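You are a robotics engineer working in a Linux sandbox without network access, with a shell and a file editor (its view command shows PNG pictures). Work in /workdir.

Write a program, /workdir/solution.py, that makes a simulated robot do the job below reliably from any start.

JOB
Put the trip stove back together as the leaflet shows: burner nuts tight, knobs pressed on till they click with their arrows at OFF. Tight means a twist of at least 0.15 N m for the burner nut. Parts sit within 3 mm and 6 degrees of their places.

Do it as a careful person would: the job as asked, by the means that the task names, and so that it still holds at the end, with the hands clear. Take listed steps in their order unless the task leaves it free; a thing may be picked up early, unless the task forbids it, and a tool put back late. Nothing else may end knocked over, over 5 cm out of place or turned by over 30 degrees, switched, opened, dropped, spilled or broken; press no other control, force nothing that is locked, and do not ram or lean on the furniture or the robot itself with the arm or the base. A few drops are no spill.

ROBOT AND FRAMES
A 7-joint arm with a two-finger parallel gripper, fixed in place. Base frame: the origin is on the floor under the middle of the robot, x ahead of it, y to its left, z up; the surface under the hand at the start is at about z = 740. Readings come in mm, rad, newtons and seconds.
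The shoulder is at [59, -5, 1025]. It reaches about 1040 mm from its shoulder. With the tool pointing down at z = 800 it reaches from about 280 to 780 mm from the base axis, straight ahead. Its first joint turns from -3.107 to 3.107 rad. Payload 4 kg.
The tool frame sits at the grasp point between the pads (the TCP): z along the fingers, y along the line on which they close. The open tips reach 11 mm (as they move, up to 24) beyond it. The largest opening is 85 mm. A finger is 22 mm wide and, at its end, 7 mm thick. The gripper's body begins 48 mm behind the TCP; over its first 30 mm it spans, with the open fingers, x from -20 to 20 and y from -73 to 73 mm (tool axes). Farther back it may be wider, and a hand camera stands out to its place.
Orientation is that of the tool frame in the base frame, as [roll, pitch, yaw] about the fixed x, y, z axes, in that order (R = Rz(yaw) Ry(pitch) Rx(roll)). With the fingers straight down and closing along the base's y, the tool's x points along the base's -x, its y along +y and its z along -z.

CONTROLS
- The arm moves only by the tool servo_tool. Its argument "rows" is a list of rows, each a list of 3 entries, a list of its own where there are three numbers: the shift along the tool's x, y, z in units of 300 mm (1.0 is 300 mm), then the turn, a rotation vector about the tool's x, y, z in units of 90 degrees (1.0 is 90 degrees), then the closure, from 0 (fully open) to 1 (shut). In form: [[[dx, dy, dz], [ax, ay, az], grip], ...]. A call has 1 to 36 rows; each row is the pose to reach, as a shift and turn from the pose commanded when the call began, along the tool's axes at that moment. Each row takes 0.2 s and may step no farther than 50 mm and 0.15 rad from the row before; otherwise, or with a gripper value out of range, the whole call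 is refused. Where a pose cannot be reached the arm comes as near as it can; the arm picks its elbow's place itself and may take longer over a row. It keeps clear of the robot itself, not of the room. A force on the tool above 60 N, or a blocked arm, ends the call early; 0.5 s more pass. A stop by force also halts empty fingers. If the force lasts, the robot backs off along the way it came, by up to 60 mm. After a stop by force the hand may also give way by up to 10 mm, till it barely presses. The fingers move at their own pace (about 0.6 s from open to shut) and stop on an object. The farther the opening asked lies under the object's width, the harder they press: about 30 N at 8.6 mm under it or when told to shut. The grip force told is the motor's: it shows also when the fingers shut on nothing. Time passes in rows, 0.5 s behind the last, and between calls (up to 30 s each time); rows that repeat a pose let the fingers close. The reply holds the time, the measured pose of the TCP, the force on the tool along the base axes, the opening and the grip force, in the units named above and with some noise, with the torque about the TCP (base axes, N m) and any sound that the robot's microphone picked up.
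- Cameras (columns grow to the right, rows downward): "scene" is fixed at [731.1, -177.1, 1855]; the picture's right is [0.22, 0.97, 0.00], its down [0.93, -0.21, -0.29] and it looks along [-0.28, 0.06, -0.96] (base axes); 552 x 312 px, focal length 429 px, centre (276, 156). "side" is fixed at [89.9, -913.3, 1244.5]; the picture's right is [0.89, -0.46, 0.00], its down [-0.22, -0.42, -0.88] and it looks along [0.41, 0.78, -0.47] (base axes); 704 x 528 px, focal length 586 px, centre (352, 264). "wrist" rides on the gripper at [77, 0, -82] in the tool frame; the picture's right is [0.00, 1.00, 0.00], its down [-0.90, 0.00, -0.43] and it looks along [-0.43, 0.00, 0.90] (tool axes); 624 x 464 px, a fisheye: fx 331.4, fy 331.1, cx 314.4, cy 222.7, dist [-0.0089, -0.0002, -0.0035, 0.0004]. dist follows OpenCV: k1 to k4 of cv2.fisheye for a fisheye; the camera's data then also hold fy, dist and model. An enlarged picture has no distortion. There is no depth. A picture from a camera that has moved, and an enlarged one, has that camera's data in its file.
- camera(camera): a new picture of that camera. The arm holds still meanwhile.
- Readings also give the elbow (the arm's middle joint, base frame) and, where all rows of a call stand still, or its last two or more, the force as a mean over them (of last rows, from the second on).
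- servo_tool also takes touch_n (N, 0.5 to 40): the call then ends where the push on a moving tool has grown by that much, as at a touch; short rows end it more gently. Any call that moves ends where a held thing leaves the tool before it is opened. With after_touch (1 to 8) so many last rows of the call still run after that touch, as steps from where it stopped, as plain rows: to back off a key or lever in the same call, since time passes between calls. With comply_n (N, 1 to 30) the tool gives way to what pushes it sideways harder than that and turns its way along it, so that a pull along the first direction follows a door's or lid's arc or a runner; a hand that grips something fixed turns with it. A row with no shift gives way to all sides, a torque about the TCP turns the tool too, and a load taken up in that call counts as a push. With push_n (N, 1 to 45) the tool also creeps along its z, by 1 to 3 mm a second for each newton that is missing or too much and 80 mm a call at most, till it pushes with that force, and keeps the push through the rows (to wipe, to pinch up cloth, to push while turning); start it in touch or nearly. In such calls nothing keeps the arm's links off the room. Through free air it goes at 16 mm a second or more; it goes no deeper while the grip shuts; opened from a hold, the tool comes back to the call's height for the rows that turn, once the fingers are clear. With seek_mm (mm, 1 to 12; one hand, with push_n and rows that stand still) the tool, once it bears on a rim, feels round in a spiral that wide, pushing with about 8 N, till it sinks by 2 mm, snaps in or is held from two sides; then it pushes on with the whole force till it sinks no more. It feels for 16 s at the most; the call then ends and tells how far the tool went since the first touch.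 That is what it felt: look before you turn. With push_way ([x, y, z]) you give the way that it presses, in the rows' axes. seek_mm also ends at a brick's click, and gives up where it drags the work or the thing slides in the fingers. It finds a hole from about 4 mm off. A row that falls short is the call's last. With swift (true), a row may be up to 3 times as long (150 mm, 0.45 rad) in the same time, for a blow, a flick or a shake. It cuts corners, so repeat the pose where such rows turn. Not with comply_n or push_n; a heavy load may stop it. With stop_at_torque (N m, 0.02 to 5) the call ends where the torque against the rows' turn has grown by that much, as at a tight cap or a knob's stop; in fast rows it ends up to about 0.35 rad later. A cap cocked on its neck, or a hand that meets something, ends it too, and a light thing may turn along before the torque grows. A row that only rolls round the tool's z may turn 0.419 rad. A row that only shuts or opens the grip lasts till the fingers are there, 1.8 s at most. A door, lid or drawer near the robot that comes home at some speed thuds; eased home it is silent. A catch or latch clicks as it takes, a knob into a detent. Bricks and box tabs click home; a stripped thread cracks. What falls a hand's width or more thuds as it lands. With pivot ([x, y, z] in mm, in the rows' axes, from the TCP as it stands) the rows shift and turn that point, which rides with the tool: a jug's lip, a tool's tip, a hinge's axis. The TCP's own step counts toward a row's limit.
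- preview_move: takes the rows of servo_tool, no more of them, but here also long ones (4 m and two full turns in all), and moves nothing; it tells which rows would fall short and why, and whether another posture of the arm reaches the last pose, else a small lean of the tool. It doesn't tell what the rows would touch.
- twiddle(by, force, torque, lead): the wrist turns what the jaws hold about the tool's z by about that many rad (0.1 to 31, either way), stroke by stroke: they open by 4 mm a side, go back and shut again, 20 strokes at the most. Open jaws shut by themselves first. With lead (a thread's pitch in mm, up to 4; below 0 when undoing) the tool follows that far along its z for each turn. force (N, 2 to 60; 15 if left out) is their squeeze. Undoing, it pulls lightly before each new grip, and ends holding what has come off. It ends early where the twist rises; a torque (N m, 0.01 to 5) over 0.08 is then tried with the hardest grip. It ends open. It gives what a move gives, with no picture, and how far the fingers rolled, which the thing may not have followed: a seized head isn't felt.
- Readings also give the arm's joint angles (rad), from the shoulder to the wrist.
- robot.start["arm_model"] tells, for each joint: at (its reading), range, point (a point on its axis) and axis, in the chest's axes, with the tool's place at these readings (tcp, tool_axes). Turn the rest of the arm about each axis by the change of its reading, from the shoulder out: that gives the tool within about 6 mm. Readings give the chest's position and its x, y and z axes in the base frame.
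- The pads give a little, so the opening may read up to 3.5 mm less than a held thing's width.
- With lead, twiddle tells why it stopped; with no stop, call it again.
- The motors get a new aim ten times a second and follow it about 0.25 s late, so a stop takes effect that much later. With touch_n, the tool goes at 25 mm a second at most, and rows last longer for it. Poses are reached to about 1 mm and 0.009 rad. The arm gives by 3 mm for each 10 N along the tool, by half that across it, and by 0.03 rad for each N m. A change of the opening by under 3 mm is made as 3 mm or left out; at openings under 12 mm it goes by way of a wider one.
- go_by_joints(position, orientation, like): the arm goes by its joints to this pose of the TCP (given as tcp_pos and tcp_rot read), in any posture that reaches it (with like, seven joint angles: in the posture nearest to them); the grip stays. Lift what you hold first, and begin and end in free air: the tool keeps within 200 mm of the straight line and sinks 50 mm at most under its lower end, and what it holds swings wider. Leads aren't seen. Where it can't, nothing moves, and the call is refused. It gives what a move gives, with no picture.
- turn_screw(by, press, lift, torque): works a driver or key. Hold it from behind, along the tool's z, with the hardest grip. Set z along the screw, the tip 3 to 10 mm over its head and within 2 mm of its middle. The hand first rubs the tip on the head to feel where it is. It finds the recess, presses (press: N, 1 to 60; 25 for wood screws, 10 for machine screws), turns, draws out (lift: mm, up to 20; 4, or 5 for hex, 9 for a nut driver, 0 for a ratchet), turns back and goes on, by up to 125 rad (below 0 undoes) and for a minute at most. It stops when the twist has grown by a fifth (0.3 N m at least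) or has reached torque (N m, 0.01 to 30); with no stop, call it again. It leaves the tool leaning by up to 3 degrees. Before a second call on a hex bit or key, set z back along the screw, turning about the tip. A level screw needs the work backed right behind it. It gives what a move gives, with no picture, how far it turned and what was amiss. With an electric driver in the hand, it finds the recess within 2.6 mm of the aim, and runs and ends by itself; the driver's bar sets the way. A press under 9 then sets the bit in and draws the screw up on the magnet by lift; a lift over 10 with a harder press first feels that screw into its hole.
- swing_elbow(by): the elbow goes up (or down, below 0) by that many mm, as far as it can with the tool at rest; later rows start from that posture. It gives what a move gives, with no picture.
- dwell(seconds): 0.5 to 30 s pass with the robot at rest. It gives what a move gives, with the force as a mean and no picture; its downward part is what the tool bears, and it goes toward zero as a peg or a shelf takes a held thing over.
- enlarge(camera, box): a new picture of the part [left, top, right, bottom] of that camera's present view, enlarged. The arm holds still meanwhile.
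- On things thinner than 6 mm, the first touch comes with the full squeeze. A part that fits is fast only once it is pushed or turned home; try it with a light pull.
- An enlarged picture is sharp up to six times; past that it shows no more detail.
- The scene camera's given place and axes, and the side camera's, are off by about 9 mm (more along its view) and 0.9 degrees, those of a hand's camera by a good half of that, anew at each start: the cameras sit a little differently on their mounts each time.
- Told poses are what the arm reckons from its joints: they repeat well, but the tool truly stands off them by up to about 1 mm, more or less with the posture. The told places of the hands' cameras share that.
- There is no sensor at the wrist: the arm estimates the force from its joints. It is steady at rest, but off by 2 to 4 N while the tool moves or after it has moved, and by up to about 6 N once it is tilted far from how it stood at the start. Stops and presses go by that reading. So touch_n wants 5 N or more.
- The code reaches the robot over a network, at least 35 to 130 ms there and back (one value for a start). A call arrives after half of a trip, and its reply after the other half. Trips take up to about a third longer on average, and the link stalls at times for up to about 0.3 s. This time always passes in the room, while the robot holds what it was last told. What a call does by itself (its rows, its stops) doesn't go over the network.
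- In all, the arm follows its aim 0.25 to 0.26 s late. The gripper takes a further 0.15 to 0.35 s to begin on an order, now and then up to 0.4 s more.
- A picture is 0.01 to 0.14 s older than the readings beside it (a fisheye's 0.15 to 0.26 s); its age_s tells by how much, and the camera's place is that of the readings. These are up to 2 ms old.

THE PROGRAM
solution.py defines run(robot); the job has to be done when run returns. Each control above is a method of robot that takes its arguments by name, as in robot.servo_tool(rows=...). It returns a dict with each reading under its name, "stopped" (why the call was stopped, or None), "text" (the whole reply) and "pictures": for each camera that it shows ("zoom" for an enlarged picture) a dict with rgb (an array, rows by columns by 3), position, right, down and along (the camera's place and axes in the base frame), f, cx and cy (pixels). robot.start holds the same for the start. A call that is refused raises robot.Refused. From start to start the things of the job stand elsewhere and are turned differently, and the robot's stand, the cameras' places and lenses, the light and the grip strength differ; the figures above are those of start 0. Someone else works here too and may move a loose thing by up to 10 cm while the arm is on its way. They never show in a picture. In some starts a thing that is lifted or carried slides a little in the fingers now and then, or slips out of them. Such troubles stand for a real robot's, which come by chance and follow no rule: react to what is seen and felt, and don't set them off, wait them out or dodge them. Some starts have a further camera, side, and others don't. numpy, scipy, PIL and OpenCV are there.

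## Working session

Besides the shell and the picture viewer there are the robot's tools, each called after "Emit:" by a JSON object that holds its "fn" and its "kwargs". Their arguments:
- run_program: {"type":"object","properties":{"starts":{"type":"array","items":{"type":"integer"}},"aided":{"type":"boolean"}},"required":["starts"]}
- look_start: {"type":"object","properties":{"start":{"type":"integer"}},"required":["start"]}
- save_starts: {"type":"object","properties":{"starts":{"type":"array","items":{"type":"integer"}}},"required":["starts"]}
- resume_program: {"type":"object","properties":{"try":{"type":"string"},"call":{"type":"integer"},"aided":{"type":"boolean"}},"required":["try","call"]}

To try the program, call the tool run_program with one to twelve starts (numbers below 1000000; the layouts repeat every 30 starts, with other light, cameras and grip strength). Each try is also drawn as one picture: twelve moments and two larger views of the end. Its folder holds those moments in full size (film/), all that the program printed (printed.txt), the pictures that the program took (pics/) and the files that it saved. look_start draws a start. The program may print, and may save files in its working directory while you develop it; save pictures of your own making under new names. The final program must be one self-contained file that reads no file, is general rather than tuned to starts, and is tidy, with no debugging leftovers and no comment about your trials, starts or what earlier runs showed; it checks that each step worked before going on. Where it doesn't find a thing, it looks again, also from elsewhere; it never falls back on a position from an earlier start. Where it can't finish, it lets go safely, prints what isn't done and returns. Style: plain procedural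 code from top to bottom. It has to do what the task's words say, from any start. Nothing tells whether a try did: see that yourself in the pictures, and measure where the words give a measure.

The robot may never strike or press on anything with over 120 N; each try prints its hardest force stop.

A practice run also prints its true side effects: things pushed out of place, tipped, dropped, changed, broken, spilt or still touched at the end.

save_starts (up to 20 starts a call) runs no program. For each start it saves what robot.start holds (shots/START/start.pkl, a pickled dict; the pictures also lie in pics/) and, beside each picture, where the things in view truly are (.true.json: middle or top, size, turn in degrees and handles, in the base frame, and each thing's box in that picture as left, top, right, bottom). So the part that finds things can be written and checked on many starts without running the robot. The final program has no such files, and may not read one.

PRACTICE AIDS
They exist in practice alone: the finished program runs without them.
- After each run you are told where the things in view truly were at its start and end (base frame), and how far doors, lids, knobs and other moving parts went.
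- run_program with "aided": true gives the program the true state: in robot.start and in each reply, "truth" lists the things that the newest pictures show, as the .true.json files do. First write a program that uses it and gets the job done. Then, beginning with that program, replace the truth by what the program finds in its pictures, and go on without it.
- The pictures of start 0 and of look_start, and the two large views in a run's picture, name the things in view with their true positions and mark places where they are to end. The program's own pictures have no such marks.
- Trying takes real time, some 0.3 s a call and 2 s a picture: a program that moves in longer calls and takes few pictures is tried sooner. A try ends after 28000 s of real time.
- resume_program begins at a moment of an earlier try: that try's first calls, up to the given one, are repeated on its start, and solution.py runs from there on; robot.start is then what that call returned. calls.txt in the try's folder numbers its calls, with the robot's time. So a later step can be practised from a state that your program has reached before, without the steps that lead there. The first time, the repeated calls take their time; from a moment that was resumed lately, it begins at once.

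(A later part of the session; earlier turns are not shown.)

Emit:
{"fn": "run_program", "kwargs": {"starts": [13,1,3,4,6,7,8,9,10,11,14,15], "aided": true}}

```text
start 13: the program crashed; ended at 75 s after 33 calls; force stops 0; side effects: cs bowl0 is still touched; picture: runs/014_start13/film.png
truly, at the start (base frame, mm): trip stove middle [436.0, 32.0, 792.0], turned -92.0 degrees; drip pan middle [248.0, 363.0, 748.0], turned 45.0 degrees; brass flame ring middle [241.0, 489.0, 744.0], turned -161.0 degrees; copper simmer ring middle [468.0, 504.0, 744.0], turned -174.0 degrees; copper simmer ring middle [601.0, 473.0, 744.0], turned -67.0 degrees; black burner plate middle [239.0, 44.0, 744.0], turned -106.0 degrees; brass flame ring middle [339.0, 597.0, 744.0], turned -134.0 degrees; black burner plate middle [245.0, -85.0, 744.0], turned -36.0 degrees; drip pan middle [434.0, 401.0, 748.0], turned 178.0 degrees; iron grate bar middle [310.0, -232.0, 779.0], turned -90.0 degrees; iron grate bar middle [310.0, -274.0, 779.0], turned -90.0 degrees; green windscreen middle [471.0, -300.0, 802.0], turned -90.0 degrees; green windscreen middle [425.0, -300.0, 802.0], turned -90.0 degrees; iron grate bar middle [310.0, -316.0, 779.0], turned -90.0 degrees; iron grate bar middle [310.0, -358.0, 779.0], turned -90.0 degrees; green windscreen middle [551.0, -300.0, 802.0], turned -90.0 degrees
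truly, at the end (base frame, mm): trip stove middle [436.0, 32.0, 792.0], turned -92.0 degrees; drip pan middle [447.0, -56.0, 876.0], turned 44.0 degrees; brass flame ring middle [241.0, 489.0, 744.0], turned -161.0 degrees; copper simmer ring middle [468.0, 504.0, 744.0], turned -174.0 degrees; copper simmer ring middle [601.0, 473.0, 744.0], turned -67.0 degrees; black burner plate middle [239.0, 44.0, 744.0], turned -106.0 degrees; brass flame ring middle [339.0, 597.0, 744.0], turned -134.0 degrees; black burner plate middle [245.0, -85.0, 744.0], turned -36.0 degrees; drip pan middle [434.0, 401.0, 748.0], turned 178.0 degrees; iron grate bar middle [310.0, -232.0, 779.0], turned -90.0 degrees; iron grate bar middle [310.0, -274.0, 779.0], turned -90.0 degrees; green windscreen middle [471.0, -300.0, 802.0], turned -90.0 degrees; green windscreen middle [425.0, -300.0, 802.0], turned -90.0 degrees; iron grate bar middle [310.0, -316.0, 779.0], turned -90.0 degrees; iron grate bar middle [310.0, -358.0, 779.0], turned -90.0 degrees; green windscreen middle [551.0, -300.0, 802.0], turned -90.0 degrees
Traceback (most recent call last):
  File "solution.py", line 1137, in run
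    mount(kind, place)
    ~~~~~^^^^^^^^^^^^^
  File "solution.py", line 1092, in mount
    if not insert(held, plan[3]):
           ~~~~~~^^^^^^^^^^^^^^^
  File "solution.py", line 975, in insert
    measure_grip(held)
    ~~~~~~~~~~~~^^^^^^
  File "solution.py", line 935, in measure_grip
    say("in hand", kind, grip_of(expected, level)[0], "%.2f" % level_score, shift, "%.1f %.2f" % (np.degrees(turn[0, 2]), slid_score), "MOVED" * moved)
                                                                                                                                       ~~~~~~~~^~~~~~~
TypeError: can't multiply sequence by non-int of type 'numpy.bool'

start 1: the program crashed; ended at 78 s after 33 calls; force stops 0; side effects: cs bowl0 is still touched; picture: runs/014_start1/film.png
truly, at the start (base frame, mm): trip stove middle [502.0, -15.0, 792.0], turned -93.0 degrees; drip pan middle [327.0, 287.0, 748.0], turned -95.0 degrees; brass flame ring middle [311.0, 435.0, 744.0], turned 24.0 degrees; copper simmer ring middle [492.0, 436.0, 744.0], turned 48.0 degrees; copper simmer ring middle [386.0, 434.0, 744.0], turned 91.0 degrees; black burner plate middle [287.0, -155.0, 744.0], turned -139.0 degrees; brass flame ring middle [683.0, 276.0, 744.0], turned 133.0 degrees; black burner plate middle [280.0, -23.0, 744.0], turned 61.0 degrees; drip pan middle [468.0, 319.0, 748.0], turned -87.0 degrees; iron grate bar middle [360.0, -282.0, 779.0], turned -90.0 degrees; iron grate bar middle [360.0, -324.0, 779.0], turned -90.0 degrees; green windscreen middle [521.0, -350.0, 802.0], turned -90.0 degrees; green windscreen middle [475.0, -350.0, 802.0], turned -90.0 degrees; iron grate bar middle [360.0, -366.0, 779.0], turned -90.0 degrees; iron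 grate bar middle [360.0, -408.0, 779.0], turned -90.0 degrees; green windscreen middle [601.0, -350.0, 802.0], turned -90.0 degrees
truly, at the end (base frame, mm): trip stove middle [502.0, -15.0, 792.0], turned -93.0 degrees; drip pan middle [511.0, -102.0, 876.0], turned -95.0 degrees; brass flame ring middle [311.0, 435.0, 744.0], turned 24.0 degrees; copper simmer ring middle [492.0, 436.0, 744.0], turned 48.0 degrees; copper simmer ring middle [386.0, 434.0, 744.0], turned 91.0 degrees; black burner plate middle [287.0, -155.0, 744.0], turned -139.0 degrees; brass flame ring middle [683.0, 276.0, 744.0], turned 133.0 degrees; black burner plate middle [280.0, -23.0, 744.0], turned 61.0 degrees; drip pan middle [468.0, 319.0, 748.0], turned -87.0 degrees; iron grate bar middle [360.0, -282.0, 779.0], turned -90.0 degrees; iron grate bar middle [360.0, -324.0, 779.0], turned -90.0 degrees; green windscreen middle [521.0, -350.0, 802.0], turned -90.0 degrees; green windscreen middle [475.0, -350.0, 802.0], turned -90.0 degrees; iron grate bar middle [360.0, -366.0, 779.0], turned -90.0 degrees; iron grate bar middle [360.0, -408.0, 779.0], turned -90.0 degrees; green windscreen middle [601.0, -350.0, 802.0], turned -90.0 degrees
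Traceback (most recent call last):
  File "solution.py", line 1137, in run
    mount(kind, place)
    ~~~~~^^^^^^^^^^^^^
  File "solution.py", line 1092, in mount
    if not insert(held, plan[3]):
           ~~~~~~^^^^^^^^^^^^^^^
  File "solution.py", line 975, in insert
    measure_grip(held)
    ~~~~~~~~~~~~^^^^^^
  File "solution.py", line 935, in measure_grip
    say("in hand", kind, grip_of(expected, level)[0], "%.2f" % level_score, shift, "%.1f %.2f" % (np.degrees(turn[0, 2]), slid_score), "MOVED" * moved)
                                                                                                                                       ~~~~~~~~^~~~~~~
TypeError: can't multiply sequence by non-int of type 'numpy.bool'

start 3: the program crashed; ended at 75 s after 33 calls; force stops 0; side effects: cs bowl0 is still touched; picture: runs/014_start3/film.png
truly, at the start (base frame, mm): trip stove middle [524.0, -98.0, 792.0], turned -94.0 degrees; drip pan middle [336.0, 218.0, 748.0], turned -85.0 degrees; brass flame ring middle [321.0, 381.0, 744.0], turned -125.0 degrees; copper simmer ring middle [493.0, 436.0, 744.0], turned -141.0 degrees; copper simmer ring middle [640.0, 297.0, 744.0], turned 149.0 degrees; black burner plate middle [322.0, -295.0, 744.0], turned -135.0 degrees; brass flame ring middle [727.0, 208.0, 744.0], turned -161.0 degrees; black burner plate middle [317.0, -143.0, 744.0], turned -96.0 degrees; drip pan middle [473.0, 199.0, 748.0], turned -87.0 degrees; iron grate bar middle [360.0, -382.0, 779.0], turned -90.0 degrees; iron grate bar middle [360.0, -424.0, 779.0], turned -90.0 degrees; green windscreen middle [521.0, -450.0, 802.0], turned -90.0 degrees; green windscreen middle [475.0, -450.0, 802.0], turned -90.0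 degrees; iron grate bar middle [360.0, -466.0, 779.0], turned -90.0 degrees; iron grate bar middle [360.0, -508.0, 779.0], turned -90.0 degrees; green windscreen middle [601.0, -450.0, 802.0], turned -90.0 degrees
truly, at the end (base frame, mm): trip stove middle [524.0, -98.0, 792.0], turned -94.0 degrees; drip pan middle [534.0, -185.0, 875.0], turned -85.0 degrees; brass flame ring middle [321.0, 381.0, 744.0], turned -125.0 degrees; copper simmer ring middle [493.0, 436.0, 744.0], turned -141.0 degrees; copper simmer ring middle [640.0, 297.0, 744.0], turned 149.0 degrees; black burner plate middle [322.0, -295.0, 744.0], turned -135.0 degrees; brass flame ring middle [727.0, 208.0, 744.0], turned -161.0 degrees; black burner plate middle [317.0, -143.0, 744.0], turned -96.0 degrees; drip pan middle [473.0, 199.0, 748.0], turned -87.0 degrees; iron grate bar middle [360.0, -382.0, 779.0], turned -90.0 degrees; iron grate bar middle [360.0, -424.0, 779.0], turned -90.0 degrees; green windscreen middle [521.0, -450.0, 802.0], turned -90.0 degrees; green windscreen middle [475.0, -450.0, 802.0], turned -90.0 degrees; iron grate bar middle [360.0, -466.0, 779.0], turned -90.0 degrees; iron grate bar middle [360.0, -508.0, 779.0], turned -90.0 degrees; green windscreen middle [601.0, -450.0, 802.0], turned -90.0 degrees
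Traceback (most recent call last):
  File "solution.py", line 1137, in run
    mount(kind, place)
    ~~~~~^^^^^^^^^^^^^
  File "solution.py", line 1092, in mount
    if not insert(held, plan[3]):
           ~~~~~~^^^^^^^^^^^^^^^
  File "solution.py", line 975, in insert
    measure_grip(held)
    ~~~~~~~~~~~~^^^^^^
  File "solution.py", line 935, in measure_grip
    say("in hand", kind, grip_of(expected, level)[0], "%.2f" % level_score, shift, "%.1f %.2f" % (np.degrees(turn[0, 2]), slid_score), "MOVED" * moved)
                                                                                                                                       ~~~~~~~~^~~~~~~
TypeError: can't multiply sequence by non-int of type 'numpy.bool'

start 4: the program crashed; ended at 77 s after 33 calls; force stops 0; side effects: cs bowl0 is still touched; picture: runs/014_start4/film.png
truly, at the start (base frame, mm): trip stove middle [483.0, -152.0, 792.0], turned -92.0 degrees; drip pan middle [261.0, 205.0, 748.0], turned -2.0 degrees; brass flame ring middle [629.0, 249.0, 744.0], turned -131.0 degrees; copper simmer ring middle [239.0, 388.0, 744.0], turned -77.0 degrees; copper simmer ring middle [597.0, 158.0, 744.0], turned -17.0 degrees; black burner plate middle [289.0, -114.0, 744.0], turned -161.0 degrees; brass flame ring middle [332.0, 349.0, 744.0], turned 4.0 degrees; black burner plate middle [248.0, -339.0, 744.0], turned 62.0 degrees; drip pan middle [403.0, 169.0, 748.0], turned -111.0 degrees; iron grate bar middle [310.0, -432.0, 779.0], turned -90.0 degrees; iron grate bar middle [310.0, -474.0, 779.0], turned -90.0 degrees; green windscreen middle [471.0, -500.0, 802.0], turned -90.0 degrees; green windscreen middle [425.0, -500.0, 802.0], turned -90.0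 degrees; iron grate bar middle [310.0, -516.0, 779.0], turned -90.0 degrees; iron grate bar middle [310.0, -558.0, 779.0], turned -90.0 degrees; green windscreen middle [551.0, -500.0, 802.0], turned -90.0 degrees
truly, at the end (base frame, mm): trip stove middle [483.0, -152.0, 792.0], turned -92.0 degrees; drip pan middle [496.0, -239.0, 875.0], turned -2.0 degrees; brass flame ring middle [629.0, 249.0, 744.0], turned -131.0 degrees; copper simmer ring middle [239.0, 388.0, 744.0], turned -77.0 degrees; copper simmer ring middle [597.0, 158.0, 744.0], turned -17.0 degrees; black burner plate middle [289.0, -114.0, 744.0], turned -161.0 degrees; brass flame ring middle [332.0, 349.0, 744.0], turned 4.0 degrees; black burner plate middle [248.0, -339.0, 744.0], turned 62.0 degrees; drip pan middle [403.0, 169.0, 748.0], turned -111.0 degrees; iron grate bar middle [310.0, -432.0, 779.0], turned -90.0 degrees; iron grate bar middle [310.0, -474.0, 779.0], turned -90.0 degrees; green windscreen middle [471.0, -500.0, 802.0], turned -90.0 degrees; green windscreen middle [425.0, -500.0, 802.0], turned -90.0 degrees; iron grate bar middle [310.0, -516.0, 779.0], turned -90.0 degrees; iron grate bar middle [310.0, -558.0, 779.0], turned -90.0 degrees; green windscreen middle [551.0, -500.0, 802.0], turned -90.0 degrees
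Traceback (most recent call last):
  File "solution.py", line 1137, in run
    mount(kind, place)
    ~~~~~^^^^^^^^^^^^^
  File "solution.py", line 1092, in mount
    if not insert(held, plan[3]):
           ~~~~~~^^^^^^^^^^^^^^^
  File "solution.py", line 975, in insert
    measure_grip(held)
    ~~~~~~~~~~~~^^^^^^
  File "solution.py", line 935, in measure_grip
    say("in hand", kind, grip_of(expected, level)[0], "%.2f" % level_score, shift, "%.1f %.2f" % (np.degrees(turn[0, 2]), slid_score), "MOVED" * moved)
                                                                                                                                       ~~~~~~~~^~~~~~~
TypeError: can't multiply sequence by non-int of type 'numpy.bool'

start 6: the program crashed; ended at 74 s after 33 calls; force stops 0; side effects: cs bowl0 is still touched; picture: runs/014_start6/film.png
truly, at the start (base frame, mm): trip stove middle [527.0, -65.0, 792.0], turned -91.0 degrees; drip pan middle [330.0, 260.0, 748.0], turned -103.0 degrees; brass flame ring middle [627.0, 424.0, 744.0], turned -106.0 degrees; copper simmer ring middle [476.0, 365.0, 744.0], turned 101.0 degrees; copper simmer ring middle [633.0, 223.0, 744.0], turned -172.0 degrees; black burner plate middle [341.0, -48.0, 744.0], turned -81.0 degrees; brass flame ring middle [348.0, 376.0, 744.0], turned 106.0 degrees; black burner plate middle [317.0, -215.0, 744.0], turned 72.0 degrees; drip pan middle [473.0, 249.0, 748.0], turned -90.0 degrees; iron grate bar middle [360.0, -332.0, 779.0], turned -90.0 degrees; iron grate bar middle [360.0, -374.0, 779.0], turned -90.0 degrees; green windscreen middle [521.0, -400.0, 802.0], turned -90.0 degrees; green windscreen middle [475.0, -400.0, 802.0], turned -90.0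 degrees; iron grate bar middle [360.0, -416.0, 779.0], turned -90.0 degrees; iron grate bar middle [360.0, -458.0, 779.0], turned -90.0 degrees; green windscreen middle [601.0, -400.0, 802.0], turned -90.0 degrees
truly, at the end (base frame, mm): trip stove middle [527.0, -65.0, 792.0], turned -91.0 degrees; drip pan middle [539.0, -153.0, 876.0], turned -104.0 degrees; brass flame ring middle [627.0, 424.0, 744.0], turned -106.0 degrees; copper simmer ring middle [476.0, 365.0, 744.0], turned 101.0 degrees; copper simmer ring middle [633.0, 223.0, 744.0], turned -172.0 degrees; black burner plate middle [341.0, -48.0, 744.0], turned -81.0 degrees; brass flame ring middle [348.0, 376.0, 744.0], turned 106.0 degrees; black burner plate middle [317.0, -215.0, 744.0], turned 72.0 degrees; drip pan middle [473.0, 249.0, 748.0], turned -90.0 degrees; iron grate bar middle [360.0, -332.0, 779.0], turned -90.0 degrees; iron grate bar middle [360.0, -374.0, 779.0], turned -90.0 degrees; green windscreen middle [521.0, -400.0, 802.0], turned -90.0 degrees; green windscreen middle [475.0, -400.0, 802.0], turned -90.0 degrees; iron grate bar middle [360.0, -416.0, 779.0], turned -90.0 degrees; iron grate bar middle [360.0, -458.0, 779.0], turned -90.0 degrees; green windscreen middle [601.0, -400.0, 802.0], turned -90.0 degrees
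Traceback (most recent call last):
  File "solution.py", line 1137, in run
    mount(kind, place)
    ~~~~~^^^^^^^^^^^^^
  File "solution.py", line 1092, in mount
    if not insert(held, plan[3]):
           ~~~~~~^^^^^^^^^^^^^^^
  File "solution.py", line 975, in insert
    measure_grip(held)
    ~~~~~~~~~~~~^^^^^^
  File "solution.py", line 935, in measure_grip
    say("in hand", kind, grip_of(expected, level)[0], "%.2f" % level_score, shift, "%.1f %.2f" % (np.degrees(turn[0, 2]), slid_score), "MOVED" * moved)
                                                                                                                                       ~~~~~~~~^~~~~~~
TypeError: can't multiply sequence by non-int of type 'numpy.bool'

start 7: the program crashed; ended at 76 s after 33 calls; force stops 0; side effects: cs bowl0 is still touched; picture: runs/014_start7/film.png
truly, at the start (base frame, mm): trip stove middle [492.0, -18.0, 792.0], turned -89.0 degrees; drip pan middle [356.0, 280.0, 748.0], turned -83.0 degrees; brass flame ring middle [384.0, 543.0, 744.0], turned 87.0 degrees; copper simmer ring middle [325.0, 439.0, 744.0], turned -138.0 degrees; copper simmer ring middle [503.0, 451.0, 744.0], turned 74.0 degrees; black burner plate middle [297.0, -12.0, 744.0], turned -32.0 degrees; brass flame ring middle [628.0, 472.0, 744.0], turned -58.0 degrees; black burner plate middle [309.0, -167.0, 744.0], turned 74.0 degrees; drip pan middle [485.0, 337.0, 748.0], turned -1.0 degrees; iron grate bar middle [360.0, -282.0, 779.0], turned -90.0 degrees; iron grate bar middle [360.0, -324.0, 779.0], turned -90.0 degrees; green windscreen middle [521.0, -350.0, 802.0], turned -90.0 degrees; green windscreen middle [475.0, -350.0, 802.0], turned -90.0 degrees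; iron grate bar middle [360.0, -366.0, 779.0], turned -90.0 degrees; iron grate bar middle [360.0, -408.0, 779.0], turned -90.0 degrees; green windscreen middle [601.0, -350.0, 802.0], turned -90.0 degrees
truly, at the end (base frame, mm): trip stove middle [492.0, -18.0, 792.0], turned -89.0 degrees; drip pan middle [509.0, -104.0, 876.0], turned -79.0 degrees; brass flame ring middle [384.0, 543.0, 744.0], turned 87.0 degrees; copper simmer ring middle [325.0, 439.0, 744.0], turned -138.0 degrees; copper simmer ring middle [503.0, 451.0, 744.0], turned 74.0 degrees; black burner plate middle [297.0, -12.0, 744.0], turned -32.0 degrees; brass flame ring middle [628.0, 472.0, 744.0], turned -58.0 degrees; black burner plate middle [309.0, -167.0, 744.0], turned 74.0 degrees; drip pan middle [485.0, 337.0, 748.0], turned -1.0 degrees; iron grate bar middle [360.0, -282.0, 779.0], turned -90.0 degrees; iron grate bar middle [360.0, -324.0, 779.0], turned -90.0 degrees; green windscreen middle [521.0, -350.0, 802.0], turned -90.0 degrees; green windscreen middle [475.0, -350.0, 802.0], turned -90.0 degrees; iron grate bar middle [360.0, -366.0, 779.0], turned -90.0 degrees; iron grate bar middle [360.0, -408.0, 779.0], turned -90.0 degrees; green windscreen middle [601.0, -350.0, 802.0], turned -90.0 degrees
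Traceback (most recent call last):
  File "solution.py", line 1137, in run
    mount(kind, place)
    ~~~~~^^^^^^^^^^^^^
  File "solution.py", line 1092, in mount
    if not insert(held, plan[3]):
           ~~~~~~^^^^^^^^^^^^^^^
  File "solution.py", line 975, in insert
    measure_grip(held)
    ~~~~~~~~~~~~^^^^^^
  File "solution.py", line 935, in measure_grip
    say("in hand", kind, grip_of(expected, level)[0], "%.2f" % level_score, shift, "%.1f %.2f" % (np.degrees(turn[0, 2]), slid_score), "MOVED" * moved)
                                                                                                                                       ~~~~~~~~^~~~~~~
TypeError: can't multiply sequence by non-int of type 'numpy.bool'

start 8: the program crashed; ended at 75 s after 33 calls; force stops 0; side effects: cs bowl0 is still touched; picture: runs/014_start8/film.png
truly, at the start (base frame, mm): trip stove middle [505.0, -106.0, 792.0], turned -94.0 degrees; drip pan middle [306.0, 198.0, 748.0], turned -90.0 degrees; brass flame ring middle [305.0, 341.0, 744.0], turned -117.0 degrees; copper simmer ring middle [626.0, 372.0, 744.0], turned -76.0 degrees; copper simmer ring middle [505.0, 463.0, 744.0], turned -98.0 degrees; black burner plate middle [294.0, -35.0, 744.0], turned -91.0 degrees; brass flame ring middle [478.0, 347.0, 744.0], turned -41.0 degrees; black burner plate middle [277.0, -257.0, 744.0], turned -173.0 degrees; drip pan middle [435.0, 215.0, 748.0], turned -88.0 degrees; iron grate bar middle [360.0, -382.0, 779.0], turned -90.0 degrees; iron grate bar middle [360.0, -424.0, 779.0], turned -90.0 degrees; green windscreen middle [521.0, -450.0, 802.0], turned -90.0 degrees; green windscreen middle [475.0, -450.0, 802.0], turned -90.0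 degrees; iron grate bar middle [360.0, -466.0, 779.0], turned -90.0 degrees; iron grate bar middle [360.0, -508.0, 779.0], turned -90.0 degrees; green windscreen middle [601.0, -450.0, 802.0], turned -90.0 degrees
truly, at the end (base frame, mm): trip stove middle [505.0, -106.0, 792.0], turned -94.0 degrees; drip pan middle [516.0, -194.0, 878.0], turned -90.0 degrees; brass flame ring middle [305.0, 341.0, 744.0], turned -117.0 degrees; copper simmer ring middle [626.0, 372.0, 744.0], turned -76.0 degrees; copper simmer ring middle [505.0, 463.0, 744.0], turned -98.0 degrees; black burner plate middle [294.0, -35.0, 744.0], turned -91.0 degrees; brass flame ring middle [478.0, 347.0, 744.0], turned -41.0 degrees; black burner plate middle [277.0, -257.0, 744.0], turned -173.0 degrees; drip pan middle [435.0, 215.0, 748.0], turned -88.0 degrees; iron grate bar middle [360.0, -382.0, 779.0], turned -90.0 degrees; iron grate bar middle [360.0, -424.0, 779.0], turned -90.0 degrees; green windscreen middle [521.0, -450.0, 802.0], turned -90.0 degrees; green windscreen middle [475.0, -450.0, 802.0], turned -90.0 degrees; iron grate bar middle [360.0, -466.0, 779.0], turned -90.0 degrees; iron grate bar middle [360.0, -508.0, 779.0], turned -90.0 degrees; green windscreen middle [601.0, -450.0, 802.0], turned -90.0 degrees
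Traceback (most recent call last):
  File "solution.py", line 1137, in run
    mount(kind, place)
    ~~~~~^^^^^^^^^^^^^
  File "solution.py", line 1092, in mount
    if not insert(held, plan[3]):
           ~~~~~~^^^^^^^^^^^^^^^
  File "solution.py", line 975, in insert
    measure_grip(held)
    ~~~~~~~~~~~~^^^^^^
  File "solution.py", line 935, in measure_grip
    say("in hand", kind, grip_of(expected, level)[0], "%.2f" % level_score, shift, "%.1f %.2f" % (np.degrees(turn[0, 2]), slid_score), "MOVED" * moved)
                                                                                                                                       ~~~~~~~~^~~~~~~
TypeError: can't multiply sequence by non-int of type 'numpy.bool'

start 9: the program crashed; ended at 76 s after 33 calls; force stops 0; side effects: cs bowl0 is still touched; picture: runs/014_start9/film.png
truly, at the start (base frame, mm): trip stove middle [482.0, -91.0, 792.0], turned -93.0 degrees; drip pan middle [271.0, 248.0, 748.0], turned -86.0 degrees; brass flame ring middle [390.0, 324.0, 744.0], turned -14.0 degrees; copper simmer ring middle [490.0, 429.0, 744.0], turned -27.0 degrees; copper simmer ring middle [513.0, 358.0, 744.0], turned -23.0 degrees; black burner plate middle [263.0, -287.0, 744.0], turned 40.0 degrees; brass flame ring middle [392.0, 408.0, 744.0], turned -23.0 degrees; black burner plate middle [250.0, -116.0, 744.0], turned -15.0 degrees; drip pan middle [413.0, 218.0, 748.0], turned -90.0 degrees; iron grate bar middle [310.0, -382.0, 779.0], turned -90.0 degrees; iron grate bar middle [310.0, -424.0, 779.0], turned -90.0 degrees; green windscreen middle [471.0, -450.0, 802.0], turned -90.0 degrees; green windscreen middle [425.0, -450.0, 802.0], turned -90.0 degrees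; iron grate bar middle [310.0, -466.0, 779.0], turned -90.0 degrees; iron grate bar middle [310.0, -508.0, 779.0], turned -90.0 degrees; green windscreen middle [551.0, -450.0, 802.0], turned -90.0 degrees
truly, at the end (base frame, mm): trip stove middle [482.0, -91.0, 792.0], turned -93.0 degrees; drip pan middle [491.0, -179.0, 877.0], turned -86.0 degrees; brass flame ring middle [390.0, 324.0, 744.0], turned -14.0 degrees; copper simmer ring middle [490.0, 429.0, 744.0], turned -27.0 degrees; copper simmer ring middle [513.0, 358.0, 744.0], turned -23.0 degrees; black burner plate middle [263.0, -287.0, 744.0], turned 40.0 degrees; brass flame ring middle [392.0, 408.0, 744.0], turned -23.0 degrees; black burner plate middle [250.0, -116.0, 744.0], turned -15.0 degrees; drip pan middle [413.0, 218.0, 748.0], turned -90.0 degrees; iron grate bar middle [310.0, -382.0, 779.0], turned -90.0 degrees; iron grate bar middle [310.0, -424.0, 779.0], turned -90.0 degrees; green windscreen middle [471.0, -450.0, 802.0], turned -90.0 degrees; green windscreen middle [425.0, -450.0, 802.0], turned -90.0 degrees; iron grate bar middle [310.0, -466.0, 779.0], turned -90.0 degrees; iron grate bar middle [310.0, -508.0, 779.0], turned -90.0 degrees; green windscreen middle [551.0, -450.0, 802.0], turned -90.0 degrees
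Traceback (most recent call last):
  File "solution.py", line 1137, in run
    mount(kind, place)
    ~~~~~^^^^^^^^^^^^^
  File "solution.py", line 1092, in mount
    if not insert(held, plan[3]):
           ~~~~~~^^^^^^^^^^^^^^^
  File "solution.py", line 975, in insert
    measure_grip(held)
    ~~~~~~~~~~~~^^^^^^
  File "solution.py", line 935, in measure_grip
    say("in hand", kind, grip_of(expected, level)[0], "%.2f" % level_score, shift, "%.1f %.2f" % (np.degrees(turn[0, 2]), slid_score), "MOVED" * moved)
                                                                                                                                       ~~~~~~~~^~~~~~~
TypeError: can't multiply sequence by non-int of type 'numpy.bool'

start 10: the program crashed; ended at 73 s after 33 calls; force stops 0; side effects: cs bowl0 is still touched; picture: runs/014_start10/film.png
truly, at the start (base frame, mm): trip stove middle [354.0, 446.0, 792.0], turned -44.0 degrees; drip pan middle [1.0, 508.0, 748.0], turned -43.0 degrees; brass flame ring middle [-136.0, 658.0, 744.0], turned 97.0 degrees; copper simmer ring middle [32.0, 689.0, 744.0], turned -138.0 degrees; copper simmer ring middle [237.0, 740.0, 744.0], turned 27.0 degrees; black burner plate middle [219.0, 282.0, 744.0], turned -155.0 degrees; brass flame ring middle [-27.0, 643.0, 744.0], turned -45.0 degrees; black burner plate middle [287.0, 209.0, 744.0], turned -5.0 degrees; drip pan middle [99.0, 624.0, 748.0], turned -42.0 degrees; iron grate bar middle [454.0, 126.0, 779.0], turned -45.0 degrees; iron grate bar middle [484.0, 96.0, 779.0], turned -45.0 degrees; green windscreen middle [616.0, 192.0, 802.0], turned -45.0 degrees; green windscreen middle [583.0, 159.0, 802.0], turned -45.0 degrees;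 iron grate bar middle [513.0, 67.0, 779.0], turned -45.0 degrees; iron grate bar middle [543.0, 37.0, 779.0], turned -45.0 degrees; green windscreen middle [672.0, 248.0, 802.0], turned -45.0 degrees
truly, at the end (base frame, mm): trip stove middle [354.0, 446.0, 792.0], turned -44.0 degrees; drip pan middle [427.0, 396.0, 876.0], turned -43.0 degrees; brass flame ring middle [-136.0, 658.0, 744.0], turned 97.0 degrees; copper simmer ring middle [32.0, 689.0, 744.0], turned -138.0 degrees; copper simmer ring middle [237.0, 740.0, 744.0], turned 27.0 degrees; black burner plate middle [219.0, 282.0, 744.0], turned -155.0 degrees; brass flame ring middle [-27.0, 643.0, 744.0], turned -45.0 degrees; black burner plate middle [287.0, 209.0, 744.0], turned -5.0 degrees; drip pan middle [99.0, 624.0, 748.0], turned -42.0 degrees; iron grate bar middle [454.0, 126.0, 779.0], turned -45.0 degrees; iron grate bar middle [484.0, 96.0, 779.0], turned -45.0 degrees; green windscreen middle [616.0, 192.0, 802.0], turned -45.0 degrees; green windscreen middle [583.0, 159.0, 802.0], turned -45.0 degrees; iron grate bar middle [513.0, 67.0, 779.0], turned -45.0 degrees; iron grate bar middle [543.0, 37.0, 779.0], turned -45.0 degrees; green windscreen middle [672.0, 248.0, 802.0], turned -45.0 degrees
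Traceback (most recent call last):
  File "solution.py", line 1137, in run
    mount(kind, place)
    ~~~~~^^^^^^^^^^^^^
  File "solution.py", line 1092, in mount
    if not insert(held, plan[3]):
           ~~~~~~^^^^^^^^^^^^^^^
  File "solution.py", line 975, in insert
    measure_grip(held)
    ~~~~~~~~~~~~^^^^^^
  File "solution.py", line 935, in measure_grip
    say("in hand", kind, grip_of(expected, level)[0], "%.2f" % level_score, shift, "%.1f %.2f" % (np.degrees(turn[0, 2]), slid_score), "MOVED" * moved)
                                                                                                                                       ~~~~~~~~^~~~~~~
TypeError: can't multiply sequence by non-int of type 'numpy.bool'

start 11: the program crashed; ended at 76 s after 33 calls; force stops 0; side effects: cs bowl0 is still touched; picture: runs/014_start11/film.png
truly, at the start (base frame, mm): trip stove middle [492.0, -147.0, 792.0], turned -87.0 degrees; drip pan middle [321.0, 185.0, 748.0], turned -72.0 degrees; brass flame ring middle [395.0, 349.0, 744.0], turned -120.0 degrees; copper simmer ring middle [605.0, 359.0, 744.0], turned -123.0 degrees; copper simmer ring middle [300.0, 378.0, 744.0], turned -48.0 degrees; black burner plate middle [306.0, -133.0, 744.0], turned -92.0 degrees; brass flame ring middle [477.0, 253.0, 744.0], turned 7.0 degrees; black burner plate middle [281.0, -355.0, 744.0], turned 171.0 degrees; drip pan middle [466.0, 155.0, 748.0], turned -90.0 degrees; iron grate bar middle [360.0, -432.0, 779.0], turned -90.0 degrees; iron grate bar middle [360.0, -474.0, 779.0], turned -90.0 degrees; green windscreen middle [521.0, -500.0, 802.0], turned -90.0 degrees; green windscreen middle [475.0, -500.0, 802.0], turned -90.0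 degrees; iron grate bar middle [360.0, -516.0, 779.0], turned -90.0 degrees; iron grate bar middle [360.0, -558.0, 779.0], turned -90.0 degrees; green windscreen middle [601.0, -500.0, 802.0], turned -90.0 degrees
truly, at the end (base frame, mm): trip stove middle [492.0, -147.0, 792.0], turned -87.0 degrees; drip pan middle [513.0, -234.0, 877.0], turned -72.0 degrees; brass flame ring middle [395.0, 349.0, 744.0], turned -120.0 degrees; copper simmer ring middle [605.0, 359.0, 744.0], turned -123.0 degrees; copper simmer ring middle [300.0, 378.0, 744.0], turned -48.0 degrees; black burner plate middle [306.0, -133.0, 744.0], turned -92.0 degrees; brass flame ring middle [477.0, 253.0, 744.0], turned 7.0 degrees; black burner plate middle [281.0, -355.0, 744.0], turned 171.0 degrees; drip pan middle [466.0, 155.0, 748.0], turned -90.0 degrees; iron grate bar middle [360.0, -432.0, 779.0], turned -90.0 degrees; iron grate bar middle [360.0, -474.0, 779.0], turned -90.0 degrees; green windscreen middle [521.0, -500.0, 802.0], turned -90.0 degrees; green windscreen middle [475.0, -500.0, 802.0], turned -90.0 degrees; iron grate bar middle [360.0, -516.0, 779.0], turned -90.0 degrees; iron grate bar middle [360.0, -558.0, 779.0], turned -90.0 degrees; green windscreen middle [601.0, -500.0, 802.0], turned -90.0 degrees
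Traceback (most recent call last):
  File "solution.py", line 1137, in run
    mount(kind, place)
    ~~~~~^^^^^^^^^^^^^
  File "solution.py", line 1092, in mount
    if not insert(held, plan[3]):
           ~~~~~~^^^^^^^^^^^^^^^
  File "solution.py", line 975, in insert
    measure_grip(held)
    ~~~~~~~~~~~~^^^^^^
  File "solution.py", line 935, in measure_grip
    say("in hand", kind, grip_of(expected, level)[0], "%.2f" % level_score, shift, "%.1f %.2f" % (np.degrees(turn[0, 2]), slid_score), "MOVED" * moved)
                                                                                                                                       ~~~~~~~~^~~~~~~
TypeError: can't multiply sequence by non-int of type 'numpy.bool'

start 14: the program crashed; ended at 74 s after 33 calls; force stops 0; side effects: cs bowl0 is still touched; picture: runs/014_start14/film.png
truly, at the start (base frame, mm): trip stove middle [546.0, -162.0, 792.0], turned -90.0 degrees; drip pan middle [353.0, 144.0, 748.0], turned 145.0 degrees; brass flame ring middle [545.0, 278.0, 744.0], turned 166.0 degrees; copper simmer ring middle [308.0, 323.0, 744.0], turned 154.0 degrees; copper simmer ring middle [322.0, 399.0, 744.0], turned 19.0 degrees; black burner plate middle [333.0, -119.0, 744.0], turned -118.0 degrees; brass flame ring middle [461.0, 341.0, 744.0], turned 5.0 degrees; black burner plate middle [311.0, -258.0, 744.0], turned 113.0 degrees; drip pan middle [710.0, 207.0, 748.0], turned -10.0 degrees; iron grate bar middle [360.0, -432.0, 779.0], turned -90.0 degrees; iron grate bar middle [360.0, -474.0, 779.0], turned -90.0 degrees; green windscreen middle [521.0, -500.0, 802.0], turned -90.0 degrees; green windscreen middle [475.0, -500.0, 802.0], turned -90.0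 degrees; iron grate bar middle [360.0, -516.0, 779.0], turned -90.0 degrees; iron grate bar middle [360.0, -558.0, 779.0], turned -90.0 degrees; green windscreen middle [601.0, -500.0, 802.0], turned -90.0 degrees
truly, at the end (base frame, mm): trip stove middle [546.0, -162.0, 792.0], turned -90.0 degrees; drip pan middle [559.0, -250.0, 876.0], turned 144.0 degrees; brass flame ring middle [545.0, 278.0, 744.0], turned 166.0 degrees; copper simmer ring middle [308.0, 323.0, 744.0], turned 154.0 degrees; copper simmer ring middle [322.0, 399.0, 744.0], turned 19.0 degrees; black burner plate middle [333.0, -119.0, 744.0], turned -118.0 degrees; brass flame ring middle [461.0, 341.0, 744.0], turned 5.0 degrees; black burner plate middle [311.0, -258.0, 744.0], turned 113.0 degrees; drip pan middle [710.0, 207.0, 748.0], turned -10.0 degrees; iron grate bar middle [360.0, -432.0, 779.0], turned -90.0 degrees; iron grate bar middle [360.0, -474.0, 779.0], turned -90.0 degrees; green windscreen middle [521.0, -500.0, 802.0], turned -90.0 degrees; green windscreen middle [475.0, -500.0, 802.0], turned -90.0 degrees; iron grate bar middle [360.0, -516.0, 779.0], turned -90.0 degrees; iron grate bar middle [360.0, -558.0, 779.0], turned -90.0 degrees; green windscreen middle [601.0, -500.0, 802.0], turned -90.0 degrees
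Traceback (most recent call last):
  File "solution.py", line 1137, in run
    mount(kind, place)
    ~~~~~^^^^^^^^^^^^^
  File "solution.py", line 1092, in mount
    if not insert(held, plan[3]):
           ~~~~~~^^^^^^^^^^^^^^^
  File "solution.py", line 975, in insert
    measure_grip(held)
    ~~~~~~~~~~~~^^^^^^
  File "solution.py", line 935, in measure_grip
    say("in hand", kind, grip_of(expected, level)[0], "%.2f" % level_score, shift, "%.1f %.2f" % (np.degrees(turn[0, 2]), slid_score), "MOVED" * moved)
                                                                                                                                       ~~~~~~~~^~~~~~~
TypeError: can't multiply sequence by non-int of type 'numpy.bool'

start 15: the program crashed; ended at 94 s after 44 calls; force stops 0; side effects: cs bowl0 is still touched; picture: runs/014_start15/film.png
truly, at the start (base frame, mm): trip stove middle [465.0, 310.0, 792.0], turned -41.0 degrees; drip pan middle [125.0, 420.0, 748.0], turned -35.0 degrees; brass flame ring middle [12.0, 520.0, 744.0], turned -16.0 degrees; copper simmer ring middle [122.0, 564.0, 744.0], turned -68.0 degrees; copper simmer ring middle [51.0, 612.0, 744.0], turned -20.0 degrees; black burner plate middle [423.0, 73.0, 744.0], turned 88.0 degrees; brass flame ring middle [317.0, 758.0, 744.0], turned 28.0 degrees; black burner plate middle [312.0, 156.0, 744.0], turned 82.0 degrees; drip pan middle [232.0, 516.0, 748.0], turned -46.0 degrees; iron grate bar middle [560.0, 20.0, 779.0], turned -45.0 degrees; iron grate bar middle [590.0, -10.0, 779.0], turned -45.0 degrees; green windscreen middle [722.0, 86.0, 802.0], turned -45.0 degrees; green windscreen middle [689.0, 53.0, 802.0], turned -45.0 degrees; iron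 grate bar middle [619.0, -39.0, 779.0], turned -45.0 degrees; iron grate bar middle [649.0, -69.0, 779.0], turned -45.0 degrees; green windscreen middle [778.0, 142.0, 802.0], turned -45.0 degrees
truly, at the end (base frame, mm): trip stove middle [465.0, 310.0, 792.0], turned -41.0 degrees; drip pan middle [539.0, 265.0, 876.0], turned 31.0 degrees; brass flame ring middle [12.0, 520.0, 744.0], turned -16.0 degrees; copper simmer ring middle [122.0, 564.0, 744.0], turned -68.0 degrees; copper simmer ring middle [51.0, 612.0, 744.0], turned -20.0 degrees; black burner plate middle [423.0, 73.0, 744.0], turned 88.0 degrees; brass flame ring middle [317.0, 758.0, 744.0], turned 28.0 degrees; black burner plate middle [312.0, 156.0, 744.0], turned 82.0 degrees; drip pan middle [232.0, 516.0, 748.0], turned -46.0 degrees; iron grate bar middle [560.0, 20.0, 779.0], turned -45.0 degrees; iron grate bar middle [590.0, -10.0, 779.0], turned -45.0 degrees; green windscreen middle [722.0, 86.0, 802.0], turned -45.0 degrees; green windscreen middle [689.0, 53.0, 802.0], turned -45.0 degrees; iron grate bar middle [619.0, -39.0, 779.0], turned -45.0 degrees; iron grate bar middle [649.0, -69.0, 779.0], turned -45.0 degrees; green windscreen middle [778.0, 142.0, 802.0], turned -45.0 degrees
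Traceback (most recent call last):
  File "solution.py", line 1137, in run
    mount(kind, place)
    ~~~~~^^^^^^^^^^^^^
  File "solution.py", line 1092, in mount
    if not insert(held, plan[3]):
           ~~~~~~^^^^^^^^^^^^^^^
  File "solution.py", line 975, in insert
    measure_grip(held)
    ~~~~~~~~~~~~^^^^^^
  File "solution.py", line 935, in measure_grip
    say("in hand", kind, grip_of(expected, level)[0], "%.2f" % level_score, shift, "%.1f %.2f" % (np.degrees(turn[0, 2]), slid_score), "MOVED" * moved)
                                                                                                                                       ~~~~~~~~^~~~~~~
TypeError: can't multiply sequence by non-int of type 'numpy.bool'
```

```bash
cd /workdir && wc -l src/*.py && cat src/01_head.py src/02_arm.py
```

```text
   84 src/01_head.py
  108 src/02_arm.py
  205 src/03_see.py
   95 src/04_stove.py
  153 src/05_parts.py
  163 src/06_plan.py
  338 src/07_job.py
   40 src/dev.py
    9 src/t1.py
    6 src/t2.py
 1201 total
"""Puts the two-burner trip stove back together, step by step as its leaflet shows.

Lengths are in mm and angles in rad. A pose is a pair (position, 3x3 axes) in the base frame.
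The stove's frame has its origin in the middle of the white top, x to the right and y to the back.
A part's frame has its origin in the middle of its foot and z up; its x runs along a bar or a
screen, and against the arrow of a knob.
"""
from types import SimpleNamespace

import cv2
import numpy as np
from scipy.optimize import least_squares
from scipy.spatial.transform import Rotation

UP = np.array([0.0, 0.0, 1.0])
FLIP = np.diag([1.0, -1.0, -1.0])

# The robot.
FULL_OPENING = 85.2
WRIST_LENGTH = 309.5
WRIST_RANGE = (254.0, 725.0)
HEADING_RANGE = 2.55
HOME_JOINTS = [0.0, 0.3, 0.0, 1.6, 0.0, 1.2, 0.0]

# The stove.
TABLE_Z = 740.0
STOVE_HEIGHT = 55.0
POSTS = [(-95, 15), (95, 15)]
STUD_TIP = 49.0
STEMS = [(-95, -90), (95, -90)]
SOCKETS = [(x, y) for x in (-140, -50, 50, 140) for y in (-55, 85)]
BAR_PLACES = [(x, 15, np.pi / 2) for x in (-140, -50, 50, 140)]
SCREEN_PLACES = [(-200.5, 10.4, np.pi / 2), (-98, 112.4, 0), (98, 112.4, 0), (200.5, 10.4, np.pi / 2)]

# Points round the stove to look down on (x, y, z), from how far, and how far round them to search.
FIRST_SURVEY = [(345, 40, 60, 260, 170), (340, -140, 15, 260, 170), (20, -190, -55, 330, 290),
                (-380, -140, -55, 350, 290), (-400, 140, -55, 350, 290)]
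SECOND_SURVEY = [(-290, 230, -55, 300, 260), (-500, 0, -55, 300, 260), (-220, -200, -55, 300, 260),
                 (150, -200, -55, 300, 260), (400, -80, 15, 300, 260), (380, 120, 60, 260, 220)]

# The parts. half: half length and half width; width: what the jaws read on it; tips: how high over
# its foot the fingertips hold it; seat: its foot over the stove's top; entry: how far over that it
# meets its post, stem or socket; circles: radius and height of its rim, foot and hole; rack: its
# foot over the table.
PAN, BRASS, COPPER, PLATE, NUT = "drip pan", "brass ring", "copper ring", "burner plate", "burner nut"
KNOB, BAR, SCREEN = "knob", "grate bar", "windscreen"
KINDS = {
    PAN: dict(half=(52, 52), height=16, width=32, tips=6, seat=0, entry=49, circles=[(51.7, 10.3)]),
    BRASS: dict(half=(27, 27), height=8, width=53.5, tips=1.2, seat=16, entry=33, circles=[(26.4, 8), (26.3, 0)]),
    COPPER: dict(half=(21, 21), height=8, width=41.2, tips=1.2, seat=24, entry=25, circles=[(20.45, 8), (20.45, 0)]),
    PLATE: dict(half=(29, 29), height=8, width=57.4, tips=1.2, seat=32, entry=17, circles=[(28.6, 8), (28.3, 0), (4.9, 8)]),
    NUT: dict(half=(12, 12), height=10.5, width=23.5, tips=1.5, seat=40, entry=9, circles=[(11.5, 10.5), (11.2, 1.5), (3.4, 10.5)]),
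    KNOB: dict(half=(17, 17), height=24.5, width=33.6, tips=1.5, seat=1.5, entry=12, circles=[(16.9, 11.5), (16.9, 0)]),
    BAR: dict(half=(78, 5), height=63, width=10, tips=41, seat=0, entry=12, rack=8, rounding=2),
    SCREEN: dict(half=(90, 3), height=108, width=3.5, tips=61, seat=0, entry=24, rack=8, rounding=3),
}

# What the program knows at the moment: the last reading, the pose and grip last asked for, the
# camera's correction, the stove's pose, the loose parts in sight and the parts that are mounted.
S = SimpleNamespace()


class GiveUp(Exception):
    """A step that cannot be finished."""


def about_z(angle):
    return Rotation.from_rotvec(angle * UP).as_matrix()


def wrap(angle):
    return (angle + np.pi) % (2 * np.pi) - np.pi


def yaw_of(axes):
    return np.arctan2(axes[1, 0] - axes[0, 1], axes[0, 0] + axes[1, 1])


def on_stove(x, y, z=0.0):
    return S.stove[0] + S.stove[1] @ np.array([x, y, z], float)


def back_heading():
    return yaw_of(S.stove[1]) + np.pi / 2


# ---------------------------------------------------------------- the arm

def tool_pose():
    return np.array(S.now["tcp_pos"], float), Rotation.from_euler("xyz", S.now["tcp_rot"]).as_matrix()


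def attitude(heading, lean=0.0):
    """Fingers down, the camera towards heading, the wrist leaning over the camera by lean."""
    return about_z(heading) @ Rotation.from_rotvec([0, lean, 0]).as_matrix() @ FLIP


def tip_length(opening):
    return np.interp(opening, [0, 17, 30.5, 42.5, 55, 68.5, 85.2], [23.6, 24, 23.4, 22.1, 19.6, 16.6, 10.7])


def bearing(point):
    return np.arctan2(point[1] - S.shoulder[1], point[0] - S.shoulder[0])


def wrist_of(pose):
    return pose[0] - WRIST_LENGTH * pose[1][:, 2]


def reach_fault(pose):
    """How far, roughly in mm, a pose lies outside of what the arm reaches with ease."""
    wrist = wrist_of(pose)
    span = wrist - S.shoulder
    roll = abs(wrap(yaw_of(pose[1] @ FLIP) - bearing(wrist)))
    distance = np.linalg.norm(span)
    return max(0, WRIST_RANGE[0] - distance, distance - WRIST_RANGE[1], 170 - np.hypot(*span[:2]),
               200 * (roll - HEADING_RANGE))


def between(start, end, step=42.0):
    """Poses from start to end. The hand turns the way that its last joint has room for."""
    first, last = yaw_of(start[1] @ FLIP), yaw_of(end[1] @ FLIP)
    tilts = [Rotation.from_matrix(about_z(-h) @ pose[1] @ FLIP).as_rotvec() for h, pose in ((first, start), (last, end))]
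    turn = wrap(last - first)
    if abs(turn) > 0.6:
        bearings = bearing(wrist_of(start)), bearing(wrist_of(end))
        roll = S.now["joint angles"][6] if start is S.aim else 0.0
        turn = bearings[1] + wrap(last - bearings[1]) - (bearings[0] + roll + wrap(first - bearings[0] - roll))
    angle = np.hypot(turn, np.linalg.norm(tilts[1] - tilts[0]))
    count = int(max(1, np.ceil(np.linalg.norm(end[0] - start[0]) / step), np.ceil(angle / 0.135)))
    return [(start[0] + t * (end[0] - start[0]),
             about_z(first + t * turn) @ Rotation.from_rotvec(tilts[0] + t * (tilts[1] - tilts[0])).as_matrix() @ FLIP)
            for t in np.arange(1, count + 1) / count]


def follow(poses, **options):
    """Sends the poses as rows. True if the tool got to the last one."""
    for first in range(0, len(poses), 36):
        batch = poses[first:first + 36]
        origin, axes = S.aim
        rows = [[list((p - origin) @ axes / 300), list(Rotation.from_matrix(axes.T @ a).as_rotvec() / (np.pi / 2)),
                 S.closure] for p, a in batch]
        S.now = S.robot.servo_tool(rows=rows, **options)
        here = tool_pose()
        missed = np.linalg.norm(here[0] - batch[-1][0]) > 6 or np.trace(here[1].T @ batch[-1][1]) < 2.997
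        if S.now["stopped"] or missed or "push_n" in options:
            S.aim = here
            return False
        S.aim = batch[-1]
    return True


def move(position, axes=None, step=42.0, **options):
    return follow(between(S.aim, (np.array(position, float), S.aim[1] if axes is None else axes), step), **options)


def rise(height, **options):
    return move(S.aim[0] + height * UP, **options)


def settle(position, axes):
    """Moves to a pose and takes out what is left of the sideways error."""
    arrived = move(position, axes)
    for _ in range(3):
        error = position - tool_pose()[0]
        if not arrived or np.hypot(*error[:2]) < 0.4:
            break
        arrived = move(S.aim[0] + 0.7 * error)
    return arrived


def jaws(opening):
    S.closure = float(np.clip(1 - opening / FULL_OPENING, 0, 1))
    follow([S.aim])


def force_up():
    return S.now["ft_force"][2]


def go_home(heading):
    """Brings the arm into its elbow-up posture, high over the table."""
    rise(max(0.0, 1090 - S.aim[0][2]))
    position = about_z(heading) @ [370, 0, 1100] + S.shoulder * [1, 1, 0]
    axes = attitude(heading, -0.25)
    try:
        S.now = S.robot.go_by_joints(position=list(position), like=[heading] + HOME_JOINTS[1:],
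                                     orientation=list(Rotation.from_matrix(axes).as_euler("xyz")))
        S.aim = tool_pose()
    except S.robot.Refused:
        move(position, axes)
    follow([S.aim])
```

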